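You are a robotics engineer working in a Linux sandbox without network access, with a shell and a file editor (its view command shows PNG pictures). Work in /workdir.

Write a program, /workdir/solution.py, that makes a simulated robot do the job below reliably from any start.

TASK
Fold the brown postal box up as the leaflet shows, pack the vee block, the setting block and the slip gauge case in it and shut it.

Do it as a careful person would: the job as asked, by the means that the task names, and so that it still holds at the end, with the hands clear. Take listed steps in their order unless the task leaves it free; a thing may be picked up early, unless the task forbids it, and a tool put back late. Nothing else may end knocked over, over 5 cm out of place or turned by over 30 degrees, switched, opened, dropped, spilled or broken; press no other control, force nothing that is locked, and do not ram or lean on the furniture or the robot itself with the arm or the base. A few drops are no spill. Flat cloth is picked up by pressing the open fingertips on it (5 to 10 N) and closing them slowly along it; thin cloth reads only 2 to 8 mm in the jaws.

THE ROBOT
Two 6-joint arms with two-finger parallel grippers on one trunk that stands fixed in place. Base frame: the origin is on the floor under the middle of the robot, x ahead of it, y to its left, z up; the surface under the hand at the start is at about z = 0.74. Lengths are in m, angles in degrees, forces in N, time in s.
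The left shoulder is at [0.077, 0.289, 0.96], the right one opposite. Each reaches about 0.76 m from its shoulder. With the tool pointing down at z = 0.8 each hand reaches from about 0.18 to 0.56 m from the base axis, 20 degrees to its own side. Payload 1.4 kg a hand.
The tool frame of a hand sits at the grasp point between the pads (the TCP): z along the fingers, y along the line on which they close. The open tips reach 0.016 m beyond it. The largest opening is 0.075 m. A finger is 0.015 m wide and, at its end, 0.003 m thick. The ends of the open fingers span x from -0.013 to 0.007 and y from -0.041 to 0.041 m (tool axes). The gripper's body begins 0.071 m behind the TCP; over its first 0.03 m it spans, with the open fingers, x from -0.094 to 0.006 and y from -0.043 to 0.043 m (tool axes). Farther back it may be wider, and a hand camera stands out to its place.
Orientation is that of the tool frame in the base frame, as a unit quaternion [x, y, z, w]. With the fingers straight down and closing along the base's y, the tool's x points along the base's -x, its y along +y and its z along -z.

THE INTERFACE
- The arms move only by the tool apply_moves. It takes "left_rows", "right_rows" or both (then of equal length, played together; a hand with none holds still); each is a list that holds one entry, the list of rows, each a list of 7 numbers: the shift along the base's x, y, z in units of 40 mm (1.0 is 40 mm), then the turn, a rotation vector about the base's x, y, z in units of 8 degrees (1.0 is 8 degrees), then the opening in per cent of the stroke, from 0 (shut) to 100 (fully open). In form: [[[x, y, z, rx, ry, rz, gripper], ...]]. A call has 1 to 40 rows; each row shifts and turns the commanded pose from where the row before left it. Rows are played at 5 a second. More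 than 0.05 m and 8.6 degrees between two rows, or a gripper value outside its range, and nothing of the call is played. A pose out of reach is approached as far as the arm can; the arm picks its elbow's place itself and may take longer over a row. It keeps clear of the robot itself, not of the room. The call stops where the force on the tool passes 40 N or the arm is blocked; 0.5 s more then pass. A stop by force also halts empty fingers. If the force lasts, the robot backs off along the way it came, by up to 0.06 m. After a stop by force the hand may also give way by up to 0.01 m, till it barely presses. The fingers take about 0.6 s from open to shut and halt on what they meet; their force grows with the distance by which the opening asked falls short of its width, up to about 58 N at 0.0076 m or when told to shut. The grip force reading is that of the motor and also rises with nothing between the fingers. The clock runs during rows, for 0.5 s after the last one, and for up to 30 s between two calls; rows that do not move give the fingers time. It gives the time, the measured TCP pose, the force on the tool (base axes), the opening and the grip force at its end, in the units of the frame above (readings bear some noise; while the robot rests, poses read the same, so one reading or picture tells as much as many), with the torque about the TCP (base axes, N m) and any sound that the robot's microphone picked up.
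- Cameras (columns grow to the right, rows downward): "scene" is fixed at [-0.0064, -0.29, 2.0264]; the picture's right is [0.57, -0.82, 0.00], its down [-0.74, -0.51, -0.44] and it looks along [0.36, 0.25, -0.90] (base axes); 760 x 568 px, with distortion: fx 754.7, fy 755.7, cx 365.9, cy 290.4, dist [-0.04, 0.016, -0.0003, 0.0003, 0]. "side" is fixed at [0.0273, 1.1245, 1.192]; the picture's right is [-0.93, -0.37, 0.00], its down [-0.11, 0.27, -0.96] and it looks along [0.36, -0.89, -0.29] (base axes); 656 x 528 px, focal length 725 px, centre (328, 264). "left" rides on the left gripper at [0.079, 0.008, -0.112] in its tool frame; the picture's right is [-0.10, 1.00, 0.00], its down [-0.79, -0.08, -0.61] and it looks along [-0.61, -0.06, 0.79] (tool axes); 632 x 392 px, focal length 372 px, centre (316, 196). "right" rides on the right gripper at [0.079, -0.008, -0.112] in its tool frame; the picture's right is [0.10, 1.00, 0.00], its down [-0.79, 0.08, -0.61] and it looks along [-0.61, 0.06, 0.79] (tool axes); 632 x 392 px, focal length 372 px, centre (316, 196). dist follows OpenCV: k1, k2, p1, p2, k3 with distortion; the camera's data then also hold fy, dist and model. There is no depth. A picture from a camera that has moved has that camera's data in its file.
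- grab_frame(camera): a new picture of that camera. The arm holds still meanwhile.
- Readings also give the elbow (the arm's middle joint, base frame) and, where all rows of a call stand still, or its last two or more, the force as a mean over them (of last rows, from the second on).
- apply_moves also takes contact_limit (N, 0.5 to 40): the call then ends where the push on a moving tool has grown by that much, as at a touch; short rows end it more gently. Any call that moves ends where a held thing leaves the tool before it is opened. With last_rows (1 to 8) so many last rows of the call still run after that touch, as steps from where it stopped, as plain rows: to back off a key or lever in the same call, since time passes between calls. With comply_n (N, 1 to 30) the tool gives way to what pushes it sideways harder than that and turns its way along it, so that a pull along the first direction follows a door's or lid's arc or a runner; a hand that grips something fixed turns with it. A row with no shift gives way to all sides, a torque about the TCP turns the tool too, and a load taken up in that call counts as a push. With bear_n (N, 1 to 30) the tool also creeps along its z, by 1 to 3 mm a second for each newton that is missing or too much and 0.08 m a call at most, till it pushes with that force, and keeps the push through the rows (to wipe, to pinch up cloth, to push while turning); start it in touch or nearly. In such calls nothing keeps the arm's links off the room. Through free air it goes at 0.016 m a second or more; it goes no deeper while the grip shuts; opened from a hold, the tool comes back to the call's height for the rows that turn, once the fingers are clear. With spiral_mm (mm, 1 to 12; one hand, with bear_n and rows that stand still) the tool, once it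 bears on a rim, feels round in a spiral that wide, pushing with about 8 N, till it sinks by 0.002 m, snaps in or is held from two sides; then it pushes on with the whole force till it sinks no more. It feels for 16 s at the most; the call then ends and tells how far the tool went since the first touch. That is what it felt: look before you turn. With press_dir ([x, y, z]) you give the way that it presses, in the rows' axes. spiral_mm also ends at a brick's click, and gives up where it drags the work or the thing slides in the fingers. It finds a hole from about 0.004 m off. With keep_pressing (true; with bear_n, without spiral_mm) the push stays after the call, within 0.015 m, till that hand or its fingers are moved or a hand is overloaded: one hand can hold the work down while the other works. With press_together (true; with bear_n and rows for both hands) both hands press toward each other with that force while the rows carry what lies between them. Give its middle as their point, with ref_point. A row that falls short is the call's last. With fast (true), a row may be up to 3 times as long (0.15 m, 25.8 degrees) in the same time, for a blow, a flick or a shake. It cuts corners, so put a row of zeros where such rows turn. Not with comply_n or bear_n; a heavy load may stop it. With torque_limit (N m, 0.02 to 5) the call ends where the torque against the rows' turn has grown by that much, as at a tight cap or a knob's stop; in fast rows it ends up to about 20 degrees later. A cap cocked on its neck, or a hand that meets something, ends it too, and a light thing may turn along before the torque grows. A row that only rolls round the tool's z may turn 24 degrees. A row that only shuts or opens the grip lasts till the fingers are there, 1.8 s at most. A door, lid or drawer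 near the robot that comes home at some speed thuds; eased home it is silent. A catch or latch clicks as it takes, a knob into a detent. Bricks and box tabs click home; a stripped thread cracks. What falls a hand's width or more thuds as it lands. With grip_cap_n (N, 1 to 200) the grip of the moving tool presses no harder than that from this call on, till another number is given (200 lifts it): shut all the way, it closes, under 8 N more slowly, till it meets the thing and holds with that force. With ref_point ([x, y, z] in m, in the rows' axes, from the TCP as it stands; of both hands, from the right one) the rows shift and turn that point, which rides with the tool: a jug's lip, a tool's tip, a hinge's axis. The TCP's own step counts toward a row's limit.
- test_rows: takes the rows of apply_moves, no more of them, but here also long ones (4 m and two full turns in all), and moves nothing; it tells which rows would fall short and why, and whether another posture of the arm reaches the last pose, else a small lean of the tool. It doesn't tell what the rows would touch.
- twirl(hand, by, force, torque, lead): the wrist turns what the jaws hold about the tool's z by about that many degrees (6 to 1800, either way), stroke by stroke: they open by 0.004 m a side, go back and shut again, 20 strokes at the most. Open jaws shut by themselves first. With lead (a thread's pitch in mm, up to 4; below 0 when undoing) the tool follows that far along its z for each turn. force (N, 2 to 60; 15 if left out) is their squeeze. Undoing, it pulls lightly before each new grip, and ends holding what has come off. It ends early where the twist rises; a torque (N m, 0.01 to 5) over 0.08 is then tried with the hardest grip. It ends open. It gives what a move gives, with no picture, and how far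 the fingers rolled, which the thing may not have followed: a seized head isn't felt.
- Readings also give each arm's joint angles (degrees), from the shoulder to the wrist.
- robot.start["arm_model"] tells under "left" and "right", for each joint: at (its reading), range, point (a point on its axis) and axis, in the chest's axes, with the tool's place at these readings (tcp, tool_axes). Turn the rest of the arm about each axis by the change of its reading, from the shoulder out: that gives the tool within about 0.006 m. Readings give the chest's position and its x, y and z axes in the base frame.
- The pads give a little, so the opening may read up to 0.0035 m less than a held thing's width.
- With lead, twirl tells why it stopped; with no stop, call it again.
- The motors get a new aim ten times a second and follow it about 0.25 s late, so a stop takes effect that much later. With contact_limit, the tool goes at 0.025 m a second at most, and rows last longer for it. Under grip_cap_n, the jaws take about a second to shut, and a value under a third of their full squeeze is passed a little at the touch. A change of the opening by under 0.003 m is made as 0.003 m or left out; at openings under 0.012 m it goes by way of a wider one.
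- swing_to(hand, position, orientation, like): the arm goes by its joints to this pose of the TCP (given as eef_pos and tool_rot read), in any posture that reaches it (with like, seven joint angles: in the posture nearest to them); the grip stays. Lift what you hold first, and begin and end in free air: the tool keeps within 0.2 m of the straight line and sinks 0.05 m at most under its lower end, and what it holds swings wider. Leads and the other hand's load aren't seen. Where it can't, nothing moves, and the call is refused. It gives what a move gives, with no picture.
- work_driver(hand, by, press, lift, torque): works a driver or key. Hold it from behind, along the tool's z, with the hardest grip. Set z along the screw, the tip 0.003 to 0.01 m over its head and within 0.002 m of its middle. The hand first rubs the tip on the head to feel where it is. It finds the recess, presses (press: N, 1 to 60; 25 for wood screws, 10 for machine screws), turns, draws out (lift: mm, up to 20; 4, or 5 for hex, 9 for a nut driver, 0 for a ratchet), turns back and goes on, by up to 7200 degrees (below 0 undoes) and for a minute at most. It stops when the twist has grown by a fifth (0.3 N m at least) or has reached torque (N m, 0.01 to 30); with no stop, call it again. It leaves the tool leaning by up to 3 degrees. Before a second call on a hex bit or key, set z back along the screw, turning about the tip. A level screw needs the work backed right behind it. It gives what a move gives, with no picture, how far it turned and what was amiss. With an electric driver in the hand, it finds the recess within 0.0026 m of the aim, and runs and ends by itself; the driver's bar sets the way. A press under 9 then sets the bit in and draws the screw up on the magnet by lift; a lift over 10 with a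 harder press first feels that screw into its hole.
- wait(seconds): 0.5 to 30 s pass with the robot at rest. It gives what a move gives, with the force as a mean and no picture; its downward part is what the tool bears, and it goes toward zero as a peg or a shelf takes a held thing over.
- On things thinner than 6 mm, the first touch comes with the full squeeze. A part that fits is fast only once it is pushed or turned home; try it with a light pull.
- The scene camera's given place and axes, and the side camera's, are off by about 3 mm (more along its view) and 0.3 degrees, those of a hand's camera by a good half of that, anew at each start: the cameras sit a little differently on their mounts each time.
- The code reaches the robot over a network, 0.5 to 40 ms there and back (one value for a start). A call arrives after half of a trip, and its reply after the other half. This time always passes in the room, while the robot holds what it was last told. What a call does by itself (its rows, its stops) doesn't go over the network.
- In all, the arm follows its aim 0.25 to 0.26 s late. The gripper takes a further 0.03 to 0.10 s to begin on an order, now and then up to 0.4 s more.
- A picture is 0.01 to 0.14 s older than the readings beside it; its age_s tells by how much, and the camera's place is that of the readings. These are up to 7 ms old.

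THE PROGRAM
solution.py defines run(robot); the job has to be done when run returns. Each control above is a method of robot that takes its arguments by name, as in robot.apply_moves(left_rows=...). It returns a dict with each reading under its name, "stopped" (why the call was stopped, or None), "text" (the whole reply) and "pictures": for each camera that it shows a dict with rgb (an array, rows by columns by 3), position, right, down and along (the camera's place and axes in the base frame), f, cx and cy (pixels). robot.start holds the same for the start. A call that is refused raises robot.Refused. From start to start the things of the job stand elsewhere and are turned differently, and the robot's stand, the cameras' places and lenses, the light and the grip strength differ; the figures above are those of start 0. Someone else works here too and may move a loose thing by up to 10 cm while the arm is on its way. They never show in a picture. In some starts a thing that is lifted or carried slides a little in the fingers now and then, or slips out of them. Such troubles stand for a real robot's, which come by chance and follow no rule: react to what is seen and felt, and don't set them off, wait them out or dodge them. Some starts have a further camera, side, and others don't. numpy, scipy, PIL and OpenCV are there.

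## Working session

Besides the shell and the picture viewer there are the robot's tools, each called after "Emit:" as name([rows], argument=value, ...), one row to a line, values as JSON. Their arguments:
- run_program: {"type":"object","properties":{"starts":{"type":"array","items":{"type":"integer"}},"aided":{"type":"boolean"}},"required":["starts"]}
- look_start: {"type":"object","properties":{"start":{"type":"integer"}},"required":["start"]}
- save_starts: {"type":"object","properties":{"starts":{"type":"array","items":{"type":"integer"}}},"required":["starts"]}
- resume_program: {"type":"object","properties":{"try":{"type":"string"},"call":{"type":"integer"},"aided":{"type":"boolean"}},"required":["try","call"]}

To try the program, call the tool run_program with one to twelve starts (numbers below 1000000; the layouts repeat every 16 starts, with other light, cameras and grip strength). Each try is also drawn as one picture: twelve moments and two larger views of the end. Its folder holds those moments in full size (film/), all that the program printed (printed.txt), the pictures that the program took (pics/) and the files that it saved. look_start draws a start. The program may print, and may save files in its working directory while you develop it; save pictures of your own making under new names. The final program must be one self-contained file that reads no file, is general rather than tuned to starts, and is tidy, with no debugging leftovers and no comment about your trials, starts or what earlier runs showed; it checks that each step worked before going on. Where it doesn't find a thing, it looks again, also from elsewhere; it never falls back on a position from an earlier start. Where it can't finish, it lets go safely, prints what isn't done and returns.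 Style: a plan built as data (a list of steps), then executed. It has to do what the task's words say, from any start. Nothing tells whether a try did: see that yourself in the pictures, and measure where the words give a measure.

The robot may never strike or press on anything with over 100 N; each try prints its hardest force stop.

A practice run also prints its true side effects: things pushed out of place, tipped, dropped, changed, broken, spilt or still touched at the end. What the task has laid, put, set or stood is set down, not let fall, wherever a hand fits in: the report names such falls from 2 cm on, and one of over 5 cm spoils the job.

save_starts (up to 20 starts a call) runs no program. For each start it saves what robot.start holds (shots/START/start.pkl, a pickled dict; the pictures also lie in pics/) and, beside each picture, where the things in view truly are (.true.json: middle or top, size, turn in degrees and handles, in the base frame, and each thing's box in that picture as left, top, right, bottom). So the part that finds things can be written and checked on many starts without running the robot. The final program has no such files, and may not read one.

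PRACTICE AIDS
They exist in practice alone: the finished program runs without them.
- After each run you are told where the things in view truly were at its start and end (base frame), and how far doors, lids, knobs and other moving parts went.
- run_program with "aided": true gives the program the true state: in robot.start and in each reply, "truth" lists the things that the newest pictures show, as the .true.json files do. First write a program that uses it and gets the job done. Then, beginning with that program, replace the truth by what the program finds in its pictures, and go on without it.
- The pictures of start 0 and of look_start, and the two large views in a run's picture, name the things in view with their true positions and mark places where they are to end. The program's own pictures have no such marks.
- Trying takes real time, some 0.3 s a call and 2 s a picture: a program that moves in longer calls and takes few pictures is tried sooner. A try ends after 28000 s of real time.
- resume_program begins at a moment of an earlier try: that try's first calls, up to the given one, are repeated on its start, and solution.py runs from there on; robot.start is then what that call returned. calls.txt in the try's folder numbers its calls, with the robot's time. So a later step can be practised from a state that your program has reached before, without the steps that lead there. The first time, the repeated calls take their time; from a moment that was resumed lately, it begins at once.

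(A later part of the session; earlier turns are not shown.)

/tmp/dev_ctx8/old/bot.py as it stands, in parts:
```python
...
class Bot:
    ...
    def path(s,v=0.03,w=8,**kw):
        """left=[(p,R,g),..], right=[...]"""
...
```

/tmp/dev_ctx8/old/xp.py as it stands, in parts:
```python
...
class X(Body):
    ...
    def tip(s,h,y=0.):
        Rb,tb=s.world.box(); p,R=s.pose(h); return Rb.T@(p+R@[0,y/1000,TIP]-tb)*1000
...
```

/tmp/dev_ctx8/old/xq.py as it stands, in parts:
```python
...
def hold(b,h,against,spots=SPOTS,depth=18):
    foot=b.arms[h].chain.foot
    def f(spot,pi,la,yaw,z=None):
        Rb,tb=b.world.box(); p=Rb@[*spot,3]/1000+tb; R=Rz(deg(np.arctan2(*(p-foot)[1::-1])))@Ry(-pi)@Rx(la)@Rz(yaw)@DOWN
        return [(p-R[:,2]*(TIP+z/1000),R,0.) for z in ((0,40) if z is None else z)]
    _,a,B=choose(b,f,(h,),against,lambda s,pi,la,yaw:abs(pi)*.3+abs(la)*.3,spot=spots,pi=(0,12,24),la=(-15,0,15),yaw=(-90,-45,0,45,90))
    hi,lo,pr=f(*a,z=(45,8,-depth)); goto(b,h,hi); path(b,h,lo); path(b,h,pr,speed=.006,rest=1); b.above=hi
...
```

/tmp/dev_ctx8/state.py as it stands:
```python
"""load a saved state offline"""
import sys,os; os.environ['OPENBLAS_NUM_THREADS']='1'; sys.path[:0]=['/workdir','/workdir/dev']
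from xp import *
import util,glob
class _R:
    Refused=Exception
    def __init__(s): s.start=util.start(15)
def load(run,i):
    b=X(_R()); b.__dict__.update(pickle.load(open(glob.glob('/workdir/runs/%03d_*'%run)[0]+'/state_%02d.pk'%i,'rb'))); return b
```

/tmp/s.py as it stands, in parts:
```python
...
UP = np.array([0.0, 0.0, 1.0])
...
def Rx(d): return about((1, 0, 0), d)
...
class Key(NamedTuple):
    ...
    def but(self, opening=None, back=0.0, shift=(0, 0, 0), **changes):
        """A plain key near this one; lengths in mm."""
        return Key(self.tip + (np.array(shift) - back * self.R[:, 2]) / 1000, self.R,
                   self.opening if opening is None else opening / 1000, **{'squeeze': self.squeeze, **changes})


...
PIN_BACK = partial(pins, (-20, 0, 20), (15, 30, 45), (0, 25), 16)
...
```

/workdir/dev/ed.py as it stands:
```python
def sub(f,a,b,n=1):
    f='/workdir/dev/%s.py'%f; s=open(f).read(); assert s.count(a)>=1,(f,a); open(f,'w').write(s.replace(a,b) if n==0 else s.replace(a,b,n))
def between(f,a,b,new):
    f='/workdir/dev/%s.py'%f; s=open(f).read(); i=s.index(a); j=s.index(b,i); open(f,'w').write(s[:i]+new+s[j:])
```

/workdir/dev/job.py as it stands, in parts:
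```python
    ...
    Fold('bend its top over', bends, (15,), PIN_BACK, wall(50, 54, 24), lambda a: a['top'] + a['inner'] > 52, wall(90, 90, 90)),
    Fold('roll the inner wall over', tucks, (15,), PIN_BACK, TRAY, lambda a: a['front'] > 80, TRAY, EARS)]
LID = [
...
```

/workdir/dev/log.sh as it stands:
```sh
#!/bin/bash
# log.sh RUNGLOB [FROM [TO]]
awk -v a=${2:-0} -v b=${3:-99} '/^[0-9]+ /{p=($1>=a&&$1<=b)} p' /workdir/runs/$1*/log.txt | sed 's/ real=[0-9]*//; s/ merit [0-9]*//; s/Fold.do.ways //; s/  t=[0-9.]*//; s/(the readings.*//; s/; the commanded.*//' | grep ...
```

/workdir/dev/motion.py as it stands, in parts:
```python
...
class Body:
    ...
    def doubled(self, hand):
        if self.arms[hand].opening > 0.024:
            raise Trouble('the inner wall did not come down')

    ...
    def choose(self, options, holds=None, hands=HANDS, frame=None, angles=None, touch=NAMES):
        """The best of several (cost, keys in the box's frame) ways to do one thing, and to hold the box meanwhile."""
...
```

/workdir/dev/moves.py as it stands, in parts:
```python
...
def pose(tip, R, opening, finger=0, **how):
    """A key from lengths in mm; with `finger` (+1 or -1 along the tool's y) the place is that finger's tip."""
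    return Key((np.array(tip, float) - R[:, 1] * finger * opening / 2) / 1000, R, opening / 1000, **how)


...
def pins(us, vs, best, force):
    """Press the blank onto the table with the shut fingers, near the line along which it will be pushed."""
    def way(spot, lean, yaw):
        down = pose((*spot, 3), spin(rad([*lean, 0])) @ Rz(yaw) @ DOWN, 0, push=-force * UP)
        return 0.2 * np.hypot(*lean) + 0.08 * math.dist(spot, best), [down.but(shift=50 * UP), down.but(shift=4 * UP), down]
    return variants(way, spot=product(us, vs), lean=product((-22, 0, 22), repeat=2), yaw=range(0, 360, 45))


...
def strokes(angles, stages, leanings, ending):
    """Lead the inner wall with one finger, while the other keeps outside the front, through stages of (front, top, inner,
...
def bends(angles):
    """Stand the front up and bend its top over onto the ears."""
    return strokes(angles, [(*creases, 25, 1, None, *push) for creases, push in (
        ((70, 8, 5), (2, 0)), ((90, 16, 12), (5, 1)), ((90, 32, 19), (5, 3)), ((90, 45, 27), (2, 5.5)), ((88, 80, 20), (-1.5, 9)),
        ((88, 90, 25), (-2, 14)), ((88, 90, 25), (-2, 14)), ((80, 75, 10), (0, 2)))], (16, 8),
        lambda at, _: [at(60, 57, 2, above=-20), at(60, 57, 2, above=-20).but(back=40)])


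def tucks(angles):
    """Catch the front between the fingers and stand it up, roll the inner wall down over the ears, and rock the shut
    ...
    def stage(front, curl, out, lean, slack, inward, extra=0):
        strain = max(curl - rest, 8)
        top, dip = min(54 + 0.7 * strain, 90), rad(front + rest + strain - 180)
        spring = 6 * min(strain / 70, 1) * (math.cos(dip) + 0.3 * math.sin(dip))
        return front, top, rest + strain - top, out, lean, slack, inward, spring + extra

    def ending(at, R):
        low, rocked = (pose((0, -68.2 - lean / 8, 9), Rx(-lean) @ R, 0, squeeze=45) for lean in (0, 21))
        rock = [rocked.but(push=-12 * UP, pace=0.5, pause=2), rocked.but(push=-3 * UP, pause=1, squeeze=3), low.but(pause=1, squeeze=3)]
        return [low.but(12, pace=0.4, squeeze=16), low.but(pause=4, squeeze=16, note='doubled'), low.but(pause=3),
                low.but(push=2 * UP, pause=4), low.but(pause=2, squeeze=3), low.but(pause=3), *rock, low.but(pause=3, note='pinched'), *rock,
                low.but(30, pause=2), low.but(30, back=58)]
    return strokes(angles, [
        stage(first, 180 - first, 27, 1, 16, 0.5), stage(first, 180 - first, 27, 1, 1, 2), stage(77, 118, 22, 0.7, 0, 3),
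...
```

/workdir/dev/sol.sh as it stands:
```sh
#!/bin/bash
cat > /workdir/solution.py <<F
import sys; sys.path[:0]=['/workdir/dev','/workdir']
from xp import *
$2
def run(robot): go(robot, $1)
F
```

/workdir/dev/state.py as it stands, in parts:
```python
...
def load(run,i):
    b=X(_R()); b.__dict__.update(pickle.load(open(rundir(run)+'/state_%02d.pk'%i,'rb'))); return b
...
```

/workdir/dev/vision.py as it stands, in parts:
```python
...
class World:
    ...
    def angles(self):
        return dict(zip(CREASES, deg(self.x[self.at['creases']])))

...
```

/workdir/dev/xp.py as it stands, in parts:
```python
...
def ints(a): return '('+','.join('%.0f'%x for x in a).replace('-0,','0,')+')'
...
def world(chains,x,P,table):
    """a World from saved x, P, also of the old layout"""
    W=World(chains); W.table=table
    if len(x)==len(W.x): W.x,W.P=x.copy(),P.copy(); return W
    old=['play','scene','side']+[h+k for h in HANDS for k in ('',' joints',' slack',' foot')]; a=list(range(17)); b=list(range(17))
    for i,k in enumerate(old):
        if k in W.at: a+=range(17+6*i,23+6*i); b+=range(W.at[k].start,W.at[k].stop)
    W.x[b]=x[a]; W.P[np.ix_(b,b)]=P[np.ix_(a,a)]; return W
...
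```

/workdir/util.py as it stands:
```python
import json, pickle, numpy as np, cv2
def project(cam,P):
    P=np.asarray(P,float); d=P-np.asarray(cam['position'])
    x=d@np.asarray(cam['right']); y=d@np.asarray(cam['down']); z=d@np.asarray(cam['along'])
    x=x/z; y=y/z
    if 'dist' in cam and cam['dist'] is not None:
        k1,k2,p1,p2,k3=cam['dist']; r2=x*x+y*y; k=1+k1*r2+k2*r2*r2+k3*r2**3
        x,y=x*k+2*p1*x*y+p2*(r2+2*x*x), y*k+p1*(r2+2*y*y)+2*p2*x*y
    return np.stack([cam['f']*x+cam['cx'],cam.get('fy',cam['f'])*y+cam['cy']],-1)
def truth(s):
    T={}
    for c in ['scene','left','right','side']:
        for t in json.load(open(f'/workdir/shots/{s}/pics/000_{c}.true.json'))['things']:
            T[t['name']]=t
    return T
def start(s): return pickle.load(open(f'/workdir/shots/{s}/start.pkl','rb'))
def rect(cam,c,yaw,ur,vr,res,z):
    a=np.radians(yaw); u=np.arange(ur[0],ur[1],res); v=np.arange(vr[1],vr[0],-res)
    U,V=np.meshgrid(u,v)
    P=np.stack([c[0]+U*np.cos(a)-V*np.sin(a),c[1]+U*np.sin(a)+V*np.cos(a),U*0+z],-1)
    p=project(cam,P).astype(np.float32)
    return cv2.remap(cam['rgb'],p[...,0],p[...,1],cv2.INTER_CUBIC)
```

Emit:
resume_program(try="129_start0", call=245, aided=true)

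```text
start 0: the program ran to its end; ended at 641 s after 45 calls; force stops 0; side effects: none; picture: runs/132_start0/film.png
truly, at the start (base frame, m): brown postal box middle [0.37, 0.101, 0.741], turned 39.0 degrees; vee block middle [0.513, -0.14, 0.752], turned -109.0 degrees; brown postal box inside top [0.369, 0.102, 0.743], turned 39.0 degrees; setting block middle [0.63, -0.214, 0.75], turned -19.0 degrees; slip gauge case middle [0.442, -0.224, 0.751], turned 87.0 degrees; brown postal box left side middle [0.292, 0.038, 0.741], turned to 0.0 degrees (shut 90.0, open 0.0); brown postal box back wall middle [0.314, 0.171, 0.741], turned to -0.0 degrees (shut 90.0, open 0.0); brown postal box left back ear middle [0.236, 0.108, 0.741], turned to 0.0 degrees (shut 90.0, open 0.0); brown postal box front wall middle [0.427, 0.03, 0.741], turned to -0.0 degrees (shut 90.0, open 0.0); brown postal box left front ear middle [0.349, -0.034, 0.741], turned to 0.0 degrees (shut 90.0, open 0.0); brown postal box right side middle [0.449, 0.163, 0.741], turned to 0.0 degrees (shut 90.0, open 0.0); brown postal box lid middle [0.26, 0.238, 0.741], turned to 0.0 degrees (shut 90.0, open 0.0); brown postal box left lid wing middle [0.188, 0.183, 0.741], turned to 0.0 degrees (shut 90.0, open 0.0); brown postal box wall top middle [0.441, 0.012, 0.741], turned to 0.0 degrees (shut 90.0, open 0.0); brown postal box right back ear middle [0.393, 0.233, 0.741], turned to 0.0 degrees (shut 90.0, open 0.0); brown postal box inner wall middle [0.455, -0.005, 0.741], turned to 0.0 degrees (shut 90.0, open 0.0)
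truly, at the end (base frame, m): brown postal box middle [0.413, 0.057, 0.742], turned 23.0 degrees; vee block middle [0.513, -0.14, 0.752], turned -109.0 degrees; brown postal box inside top [0.412, 0.059, 0.743], turned 23.0 degrees; setting block middle [0.63, -0.214, 0.75], turned -19.0 degrees; slip gauge case middle [0.442, -0.224, 0.751], turned 87.0 degrees; brown postal box lid flap middle [0.314, 0.295, 0.741], turned to 0.0 degrees (shut 90.0, open 0.0); brown postal box lid middle [0.345, 0.22, 0.742], turned to -0.0 degrees (shut 90.0, open 0.0); brown postal box right lid wing middle [0.428, 0.257, 0.742], turned to 0.0 degrees (shut 90.0, open 0.0); brown postal box left lid wing middle [0.26, 0.187, 0.742], turned to 0.0 degrees (shut 90.0, open 0.0); brown postal box back wall middle [0.378, 0.141, 0.742], turned to 0.0 degrees (shut 90.0, open 0.0); brown postal box right back ear middle [0.441, 0.146, 0.761], turned to 80.8 degrees (shut 90.0, open 0.0); brown postal box left back ear middle [0.33, 0.099, 0.76], turned to 83.3 degrees (shut 90.0, open 0.0); brown postal box left front ear middle [0.386, -0.028, 0.76], turned to 89.5 degrees (shut 90.0, open 0.0); brown postal box wall top middle [0.439, -0.006, 0.78], turned to 86.1 degrees (shut 90.0, open 0.0); brown postal box left side middle [0.337, 0.026, 0.761], turned to 90.5 degrees (shut 90.0, open 0.0); brown postal box front wall middle [0.44, -0.009, 0.761], turned to 89.2 degrees (shut 90.0, open 0.0)
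truly, parts that move: brown postal box left side turns from 90 (shut) to 0 (open) degrees: 0 at the start, 0 to 90.5 on the way, 90.5 at the end; brown postal box back wall turns from 90 (shut) to 0 (open) degrees: -0 at the start, -0 to 1 on the way, 0 at the end; brown postal box left back ear turns from 90 (shut) to 0 (open) degrees: 0 at the start, 0 to 83.3 on the way, 83.3 at the end; brown postal box front wall turns from 90 (shut) to 0 (open) degrees: -0 at the start, -0 to 90.8 on the way, 89.2 at the end; brown postal box left front ear turns from 90 (shut) to 0 (open) degrees: 0 at the start, 0 to 90 on the way, 89.5 at the end; brown postal box right side turns from 90 (shut) to 0 (open) degrees: 0 at the start, 0 to 90.5 on the way, 88.9 at the end; brown postal box lid turns from 90 (shut) to 0 (open) degrees: 0 at the start, 0 to 0 on the way, -0 at the end; brown postal box left lid wing turns from 90 (shut) to 0 (open) degrees: 0 at the start, 0 to 0.1 on the way, 0 at the end
left: []
```

```bash
cd /workdir && dev/log.sh 132 | head -2; dev/log.sh 132 | sed 's/box([^)]*)//' | tail -22
```

```text
16 roll the inner wall over call=245
  right room 11 (box 22) #6 (413,63,23)
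   (0,-64,16) r d(-6,1,-5) F(1,-2,-4) g25   88.1 97.8 53.7 (-466,57)
   (0,-68,9) r d(-4,3,4) F(1,0,-2) g22   88.3 97.1 59.2 (-494,42)
   (0,-68,9) r d(-4,3,4) F(1,0,-2) g21   88.8 94.7 61.9 (-495,42)
   (0,-68,9) r d(-4,-1,4) F(2,0,-2) g9  s+=88 90.0 69.8 110.3 (-653,34)
   (0,-68,9) r d(-4,-1,5) F(2,0,-0) g9   90.0 69.8 110.3 (-653,34)
   (0,-68,9) r d(-5,-1,3) F(1,0,-2) g9   90.0 69.8 110.3 (-653,34)
   (0,-68,9) r d(-5,-1,3) F(1,0,-2) g9   90.0 69.8 110.3 (-653,34)
  TEXT heard: click, click
   (0,-71,9) r d(-6,0,0) F(2,-3,-12) g14 R(-8,-10,17)  fe-=90 90.8 84.1 96.7 (-654,17)
   (0,-71,9) r d(-4,-3,3) F(1,-1,-4) g18   90.7 84.7 96.0 (-653,16)
   (0,-68,9) r d(-3,-3,-2) F(0,0,0) g9   89.8 84.1 96.6 (-653,18)
   (0,-68,9) r d(-3,-3,-2) F(0,0,0) g9   89.6 84.1 96.7 (-654,18)
   (0,-71,9) r d(-6,0,-2) F(3,-4,-12) g14 R(-8,-11,15)   90.8 89.5 91.5 (-655,11)
   (0,-71,9) r d(-4,-4,-1) F(1,-1,-3) g19   90.6 89.9 90.9 (-653,11)
   (20,45,3) l d(-8,7,-10) F(-1,3,-12) g0 R(-3,6,26)   90.0 87.1 93.6 (-653,14)
   (0,-68,9) r d(-3,-4,-3) F(0,0,0) g9   90.0 87.1 93.6 (-653,14)
   (0,-68,9) r d(-3,0,-2) F(0,0,1) g30   89.2 86.1 92.8 (-641,17)
   (-12,-68,66) r d(0,2,-2) F(0,0,1) g30   89.2 86.1 92.8 (-641,17)
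   (20,45,7) l d(-1,1,-4) F(-1,3,4) g0   89.2 86.1 92.8 (-641,17)
   (20,45,53) l d(-4,3,-6) F(0,2,3) g0   89.2 86.1 92.8 (-641,17)
    => i96  fe-=90 fe+=90 fr=89 tp=86 in=93 peak 28
LEFT [] t=640
```

```bash
cd /workdir && cat > /tmp/t.py <<'E'
import sys; sys.path.insert(0,'/workdir/dev')
from state import *
for r in [(129,0),(129,3),(129,7),(129,12),(129,13),(129,14),(110,2),(110,8),(110,9),(110,11),(110,15)]:
    b=load(r,16); out=[]
    for vs in ((15,30,45),(30,45,60),(40,60,90)):
        c=b.choose(tucks(b.world.angles()),pins((-20,0,20),vs,(0,25),16),angles=TRAY); out.append('%s %.0f %s'%(c.hand,c.room,ints(c.hold[-1].tip[:2]*1000) if c.hold else ''))
    print(r,out)
E
python3 /tmp/t.py
```

```text
(129, 0) ['right 11 (20,45)', 'right 13 (20,60)', 'right 15 (20,90)']
(129, 3) ['right 9 (0,45)', 'right 18 (0,60)', 'right 18 (0,60)']
(129, 7) ['right 12 (20,45)', 'right 16 (0,60)', 'right 16 (0,60)']
(129, 12) ['right 6 (20,45)', 'right 15 (20,60)', 'right 19 (0,90)']
(129, 13) ['right 12 (20,45)', 'right 16 (0,60)', 'right 16 (0,60)']
(129, 14) ['right 13 (20,45)', 'right 15 (0,60)', 'right 15 (0,60)']
(110, 2) ['right 11 (20,45)', 'right 11 (20,45)', 'right 15 (0,90)']
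(110, 8) ['right 12 (20,45)', 'right 16 (0,60)', 'right 16 (0,60)']
(110, 9) ['right 5 (20,45)', 'right 11 (20,60)', 'right 11 (20,60)']
(110, 11) ['right 11 (20,45)', 'right 15 (0,60)', 'right 15 (0,60)']
(110, 15) ['right 13 (20,45)', 'right 16 (0,60)', 'right 16 (0,60)']
```

```bash
cd /workdir && python3 - <<'E'
import sys; sys.path.insert(0,'dev')
from ed import *
between('moves',"    def ending(at, R):","    return strokes(angles, [\n        stage(first","""    def ending(at, R):
        first, low, rocked = (pose((0, -68.2 - lean / 8, 9), Rx(-lean) @ R, 0, squeeze=45) for lean in (6, -1, 21))
        rock = [rocked.but(push=-12 * UP, pace=0.5, pause=2), rocked.but(push=-3 * UP, pause=1, squeeze=3), low.but(pause=1, squeeze=3)]
        return [first.but(12, push=-2.5 * UP, pace=0.4, squeeze=16), first.but(push=-2.5 * UP, pause=4, squeeze=16, note='doubled'),
                first.but(push=-2 * UP, pause=2), low.but(push=2 * UP, pause=4), low.but(pause=2, squeeze=3), low.but(pause=3), *rock,
                low.but(pause=3, note='pinched'), *rock, low.but(30, pause=2), low.but(30, back=58)]
""")
sub('motion',"opening > 0.024","opening > 0.027")
sub('job',"tucks, (15,), PIN_BACK, TRAY,","tucks, (15,), partial(pins, (-20, 0, 20), (40, 60, 88), (0, 25), 16), TRAY,\n        ")
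E
python3 /tmp/t.py | cut -d"'" -f1,6
```

```text
(129, 0) ['right 15 (20,90)
(129, 3) ['right 18 (0,60)
(129, 7) ['right 16 (0,60)
(129, 12) ['right 19 (0,90)
(129, 13) ['right 16 (0,60)
(129, 14) ['right 15 (0,60)
(110, 2) ['right 15 (0,90)
(110, 8) ['right 16 (0,60)
(110, 9) ['right 11 (20,60)
(110, 11) ['right 15 (0,60)
(110, 15) ['right 16 (0,60)
```

Emit:
resume_program(try="129_start0", call=245, aided=true)

```text
start 0: the program ran to its end; ended at 639 s after 45 calls; force stops 0; side effects: none; picture: runs/133_start0/film.png
truly, at the start (base frame, m): brown postal box middle [0.37, 0.101, 0.741], turned 39.0 degrees; vee block middle [0.513, -0.14, 0.752], turned -109.0 degrees; brown postal box inside top [0.369, 0.102, 0.743], turned 39.0 degrees; setting block middle [0.63, -0.214, 0.75], turned -19.0 degrees; slip gauge case middle [0.442, -0.224, 0.751], turned 87.0 degrees; brown postal box left side middle [0.292, 0.038, 0.741], turned to 0.0 degrees (shut 90.0, open 0.0); brown postal box back wall middle [0.314, 0.171, 0.741], turned to -0.0 degrees (shut 90.0, open 0.0); brown postal box left back ear middle [0.236, 0.108, 0.741], turned to 0.0 degrees (shut 90.0, open 0.0); brown postal box front wall middle [0.427, 0.03, 0.741], turned to -0.0 degrees (shut 90.0, open 0.0); brown postal box left front ear middle [0.349, -0.034, 0.741], turned to 0.0 degrees (shut 90.0, open 0.0); brown postal box right side middle [0.449, 0.163, 0.741], turned to 0.0 degrees (shut 90.0, open 0.0); brown postal box lid middle [0.26, 0.238, 0.741], turned to 0.0 degrees (shut 90.0, open 0.0); brown postal box left lid wing middle [0.188, 0.183, 0.741], turned to 0.0 degrees (shut 90.0, open 0.0); brown postal box wall top middle [0.441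, 0.012, 0.741], turned to 0.0 degrees (shut 90.0, open 0.0); brown postal box right back ear middle [0.393, 0.233, 0.741], turned to 0.0 degrees (shut 90.0, open 0.0); brown postal box inner wall middle [0.455, -0.005, 0.741], turned to 0.0 degrees (shut 90.0, open 0.0)
truly, at the end (base frame, m): brown postal box middle [0.409, 0.059, 0.742], turned 23.0 degrees; vee block middle [0.513, -0.14, 0.752], turned -109.0 degrees; brown postal box inside top [0.409, 0.06, 0.743], turned 23.0 degrees; setting block middle [0.63, -0.214, 0.75], turned -19.0 degrees; slip gauge case middle [0.442, -0.224, 0.751], turned 87.0 degrees; brown postal box lid flap middle [0.309, 0.296, 0.742], turned to -0.0 degrees (shut 90.0, open 0.0); brown postal box lid middle [0.341, 0.221, 0.742], turned to 0.2 degrees (shut 90.0, open 0.0); brown postal box right lid wing middle [0.424, 0.259, 0.742], turned to 0.0 degrees (shut 90.0, open 0.0); brown postal box left lid wing middle [0.256, 0.188, 0.742], turned to 0.1 degrees (shut 90.0, open 0.0); brown postal box back wall middle [0.374, 0.142, 0.742], turned to -0.0 degrees (shut 90.0, open 0.0); brown postal box right back ear middle [0.437, 0.148, 0.761], turned to 80.8 degrees (shut 90.0, open 0.0); brown postal box left back ear middle [0.327, 0.101, 0.76], turned to 83.3 degrees (shut 90.0, open 0.0); brown postal box left front ear middle [0.383, -0.027, 0.76], turned to 89.5 degrees (shut 90.0, open 0.0); brown postal box wall top middle [0.436, -0.005, 0.78], turned to 84.0 degrees (shut 90.0, open 0.0); brown postal box front wall middle [0.437, -0.008, 0.761], turned to 89.2 degrees (shut 90.0, open 0.0); brown postal box left side middle [0.334, 0.027, 0.761], turned to 90.3 degrees (shut 90.0, open 0.0)
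truly, parts that move: brown postal box left side turns from 90 (shut) to 0 (open) degrees: 0 at the start, 0 to 90.3 on the way, 90.3 at the end; brown postal box back wall turns from 90 (shut) to 0 (open) degrees: -0 at the start, -0 to 5.4 on the way, -0 at the end; brown postal box left back ear turns from 90 (shut) to 0 (open) degrees: 0 at the start, 0 to 83.3 on the way, 83.3 at the end; brown postal box front wall turns from 90 (shut) to 0 (open) degrees: -0 at the start, -0 to 90.8 on the way, 89.2 at the end; brown postal box left front ear turns from 90 (shut) to 0 (open) degrees: 0 at the start, 0 to 90 on the way, 89.5 at the end; brown postal box right side turns from 90 (shut) to 0 (open) degrees: 0 at the start, 0 to 90.5 on the way, 89.2 at the end; brown postal box lid turns from 90 (shut) to 0 (open) degrees: 0 at the start, 0 to 0.2 on the way, 0.2 at the end; brown postal box left lid wing turns from 90 (shut) to 0 (open) degrees: 0 at the start, 0 to 0.1 on the way, 0.1 at the end
left: []
```

```bash
cd /workdir && dev/log.sh 133 | sed 's/box([^)]*)//' | tail -22
```

```text
   (0,-64,16) r d(-6,1,-6) F(0,-2,-4) g26   88.1 97.8 53.2 (-463,59)
   (0,-69,9) r d(-6,6,1) F(1,-2,-3) g22   90.6 89.9 66.8 (-495,40)
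   (0,-69,9) r d(-6,6,1) F(1,-2,-3) g22   90.6 89.9 66.9 (-496,40)
   (0,-69,9) r d(-6,-1,5) F(1,-1,-4) g9   90.7 69.2 110.9 (-653,34)
   (0,-68,9) r d(-4,-3,4) F(1,1,0) g8   90.3 65.3 114.5 (-653,39)
   (0,-68,9) r d(-5,-3,2) F(1,1,-1) g8   90.3 65.2 114.6 (-653,39)
   (0,-68,9) r d(-5,-3,2) F(1,1,-1) g8   90.3 65.2 114.6 (-653,39)
  TEXT heard: click, click
   (0,-71,9) r d(-7,1,4) F(3,-3,-13) g14 R(-9,-10,16)  bk=2 90.8 82.0 98.8 (-654,20)
   (0,-71,9) r d(-5,-2,3) F(2,-1,-4) g18   90.7 82.6 98.1 (-653,19)
   (0,-68,9) r d(-6,-3,-3) F(0,0,1) g9  bk=-0 89.4 82.5 98.2 (-653,20)
   (0,-68,9) r d(-6,-3,-3) F(0,0,1) g9   89.5 82.5 98.2 (-653,20)
   (0,-71,9) r d(-9,2,6) F(3,-4,-14) g12 R(-8,-10,18)  bk=5 90.8 85.9 95.0 (-654,15)
   (0,-71,9) r d(-7,-2,1) F(2,-1,-3) g18  bk=1 90.6 86.1 94.6 (-653,15)
   (0,87,3) l d(-8,5,-4) F(0,0,-16) g0 R(2,3,21)   89.4 85.0 95.7 (-653,18)
   (0,-68,9) r d(-7,-3,-4) F(0,0,-0) g9   89.4 85.0 95.7 (-653,18)
   (0,-68,9) r d(1,0,-1) F(0,0,0) g30   89.2 84.0 94.8 (-640,19)
   (-12,-69,66) r d(-1,-1,-2) F(0,0,1) g30   89.2 84.0 94.8 (-640,19)
   (0,88,7) l d(-3,0,-2) F(1,2,2) g0   89.2 84.0 94.8 (-640,19)
   (0,88,53) l d(-2,-1,1) F(0,0,-0) g0   89.2 84.0 94.8 (-640,19)
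    => i96  s+=89 fe-=90 fe+=90 fr=89 tp=84 in=95 peak 23 | err tp+6
LEFT [] t=639
```

```bash
cd /workdir && python3 - <<'E'
import sys; sys.path.insert(0,'dev')
from ed import *
sub('moves',"rocked.but(push=-12 * UP","rocked.but(push=-15 * UP")
E
dev/sol.sh ""; python3 dev/mock.py 12 2>&1 | tail -12
```

```text
  shifts.by_grip right setting block room 3 merit 93 (joints) #37 (400,70,-14)
     (637,-102) -> (468,-122)
26 pack the setting block  t=741.6 call=326 real=43
  Pack.do.ways right setting block room 19 merit 114 (fingers) #45 (400,70,-14)
     (465,-123) -> (367,56)
27 pack the slip gauge case  t=763.4 call=338 real=44
  Pack.do.ways right slip gauge case room 16 merit 112 (joints) #53 (400,70,-14)
     (580,-187) -> (414,108)
28 shut the lid  t=787.8 call=350 real=44
  Fold.do.ways left room 18 merit 111 (joints) #9 (400,70,-14)
LEFT [] t=816 real=44
```

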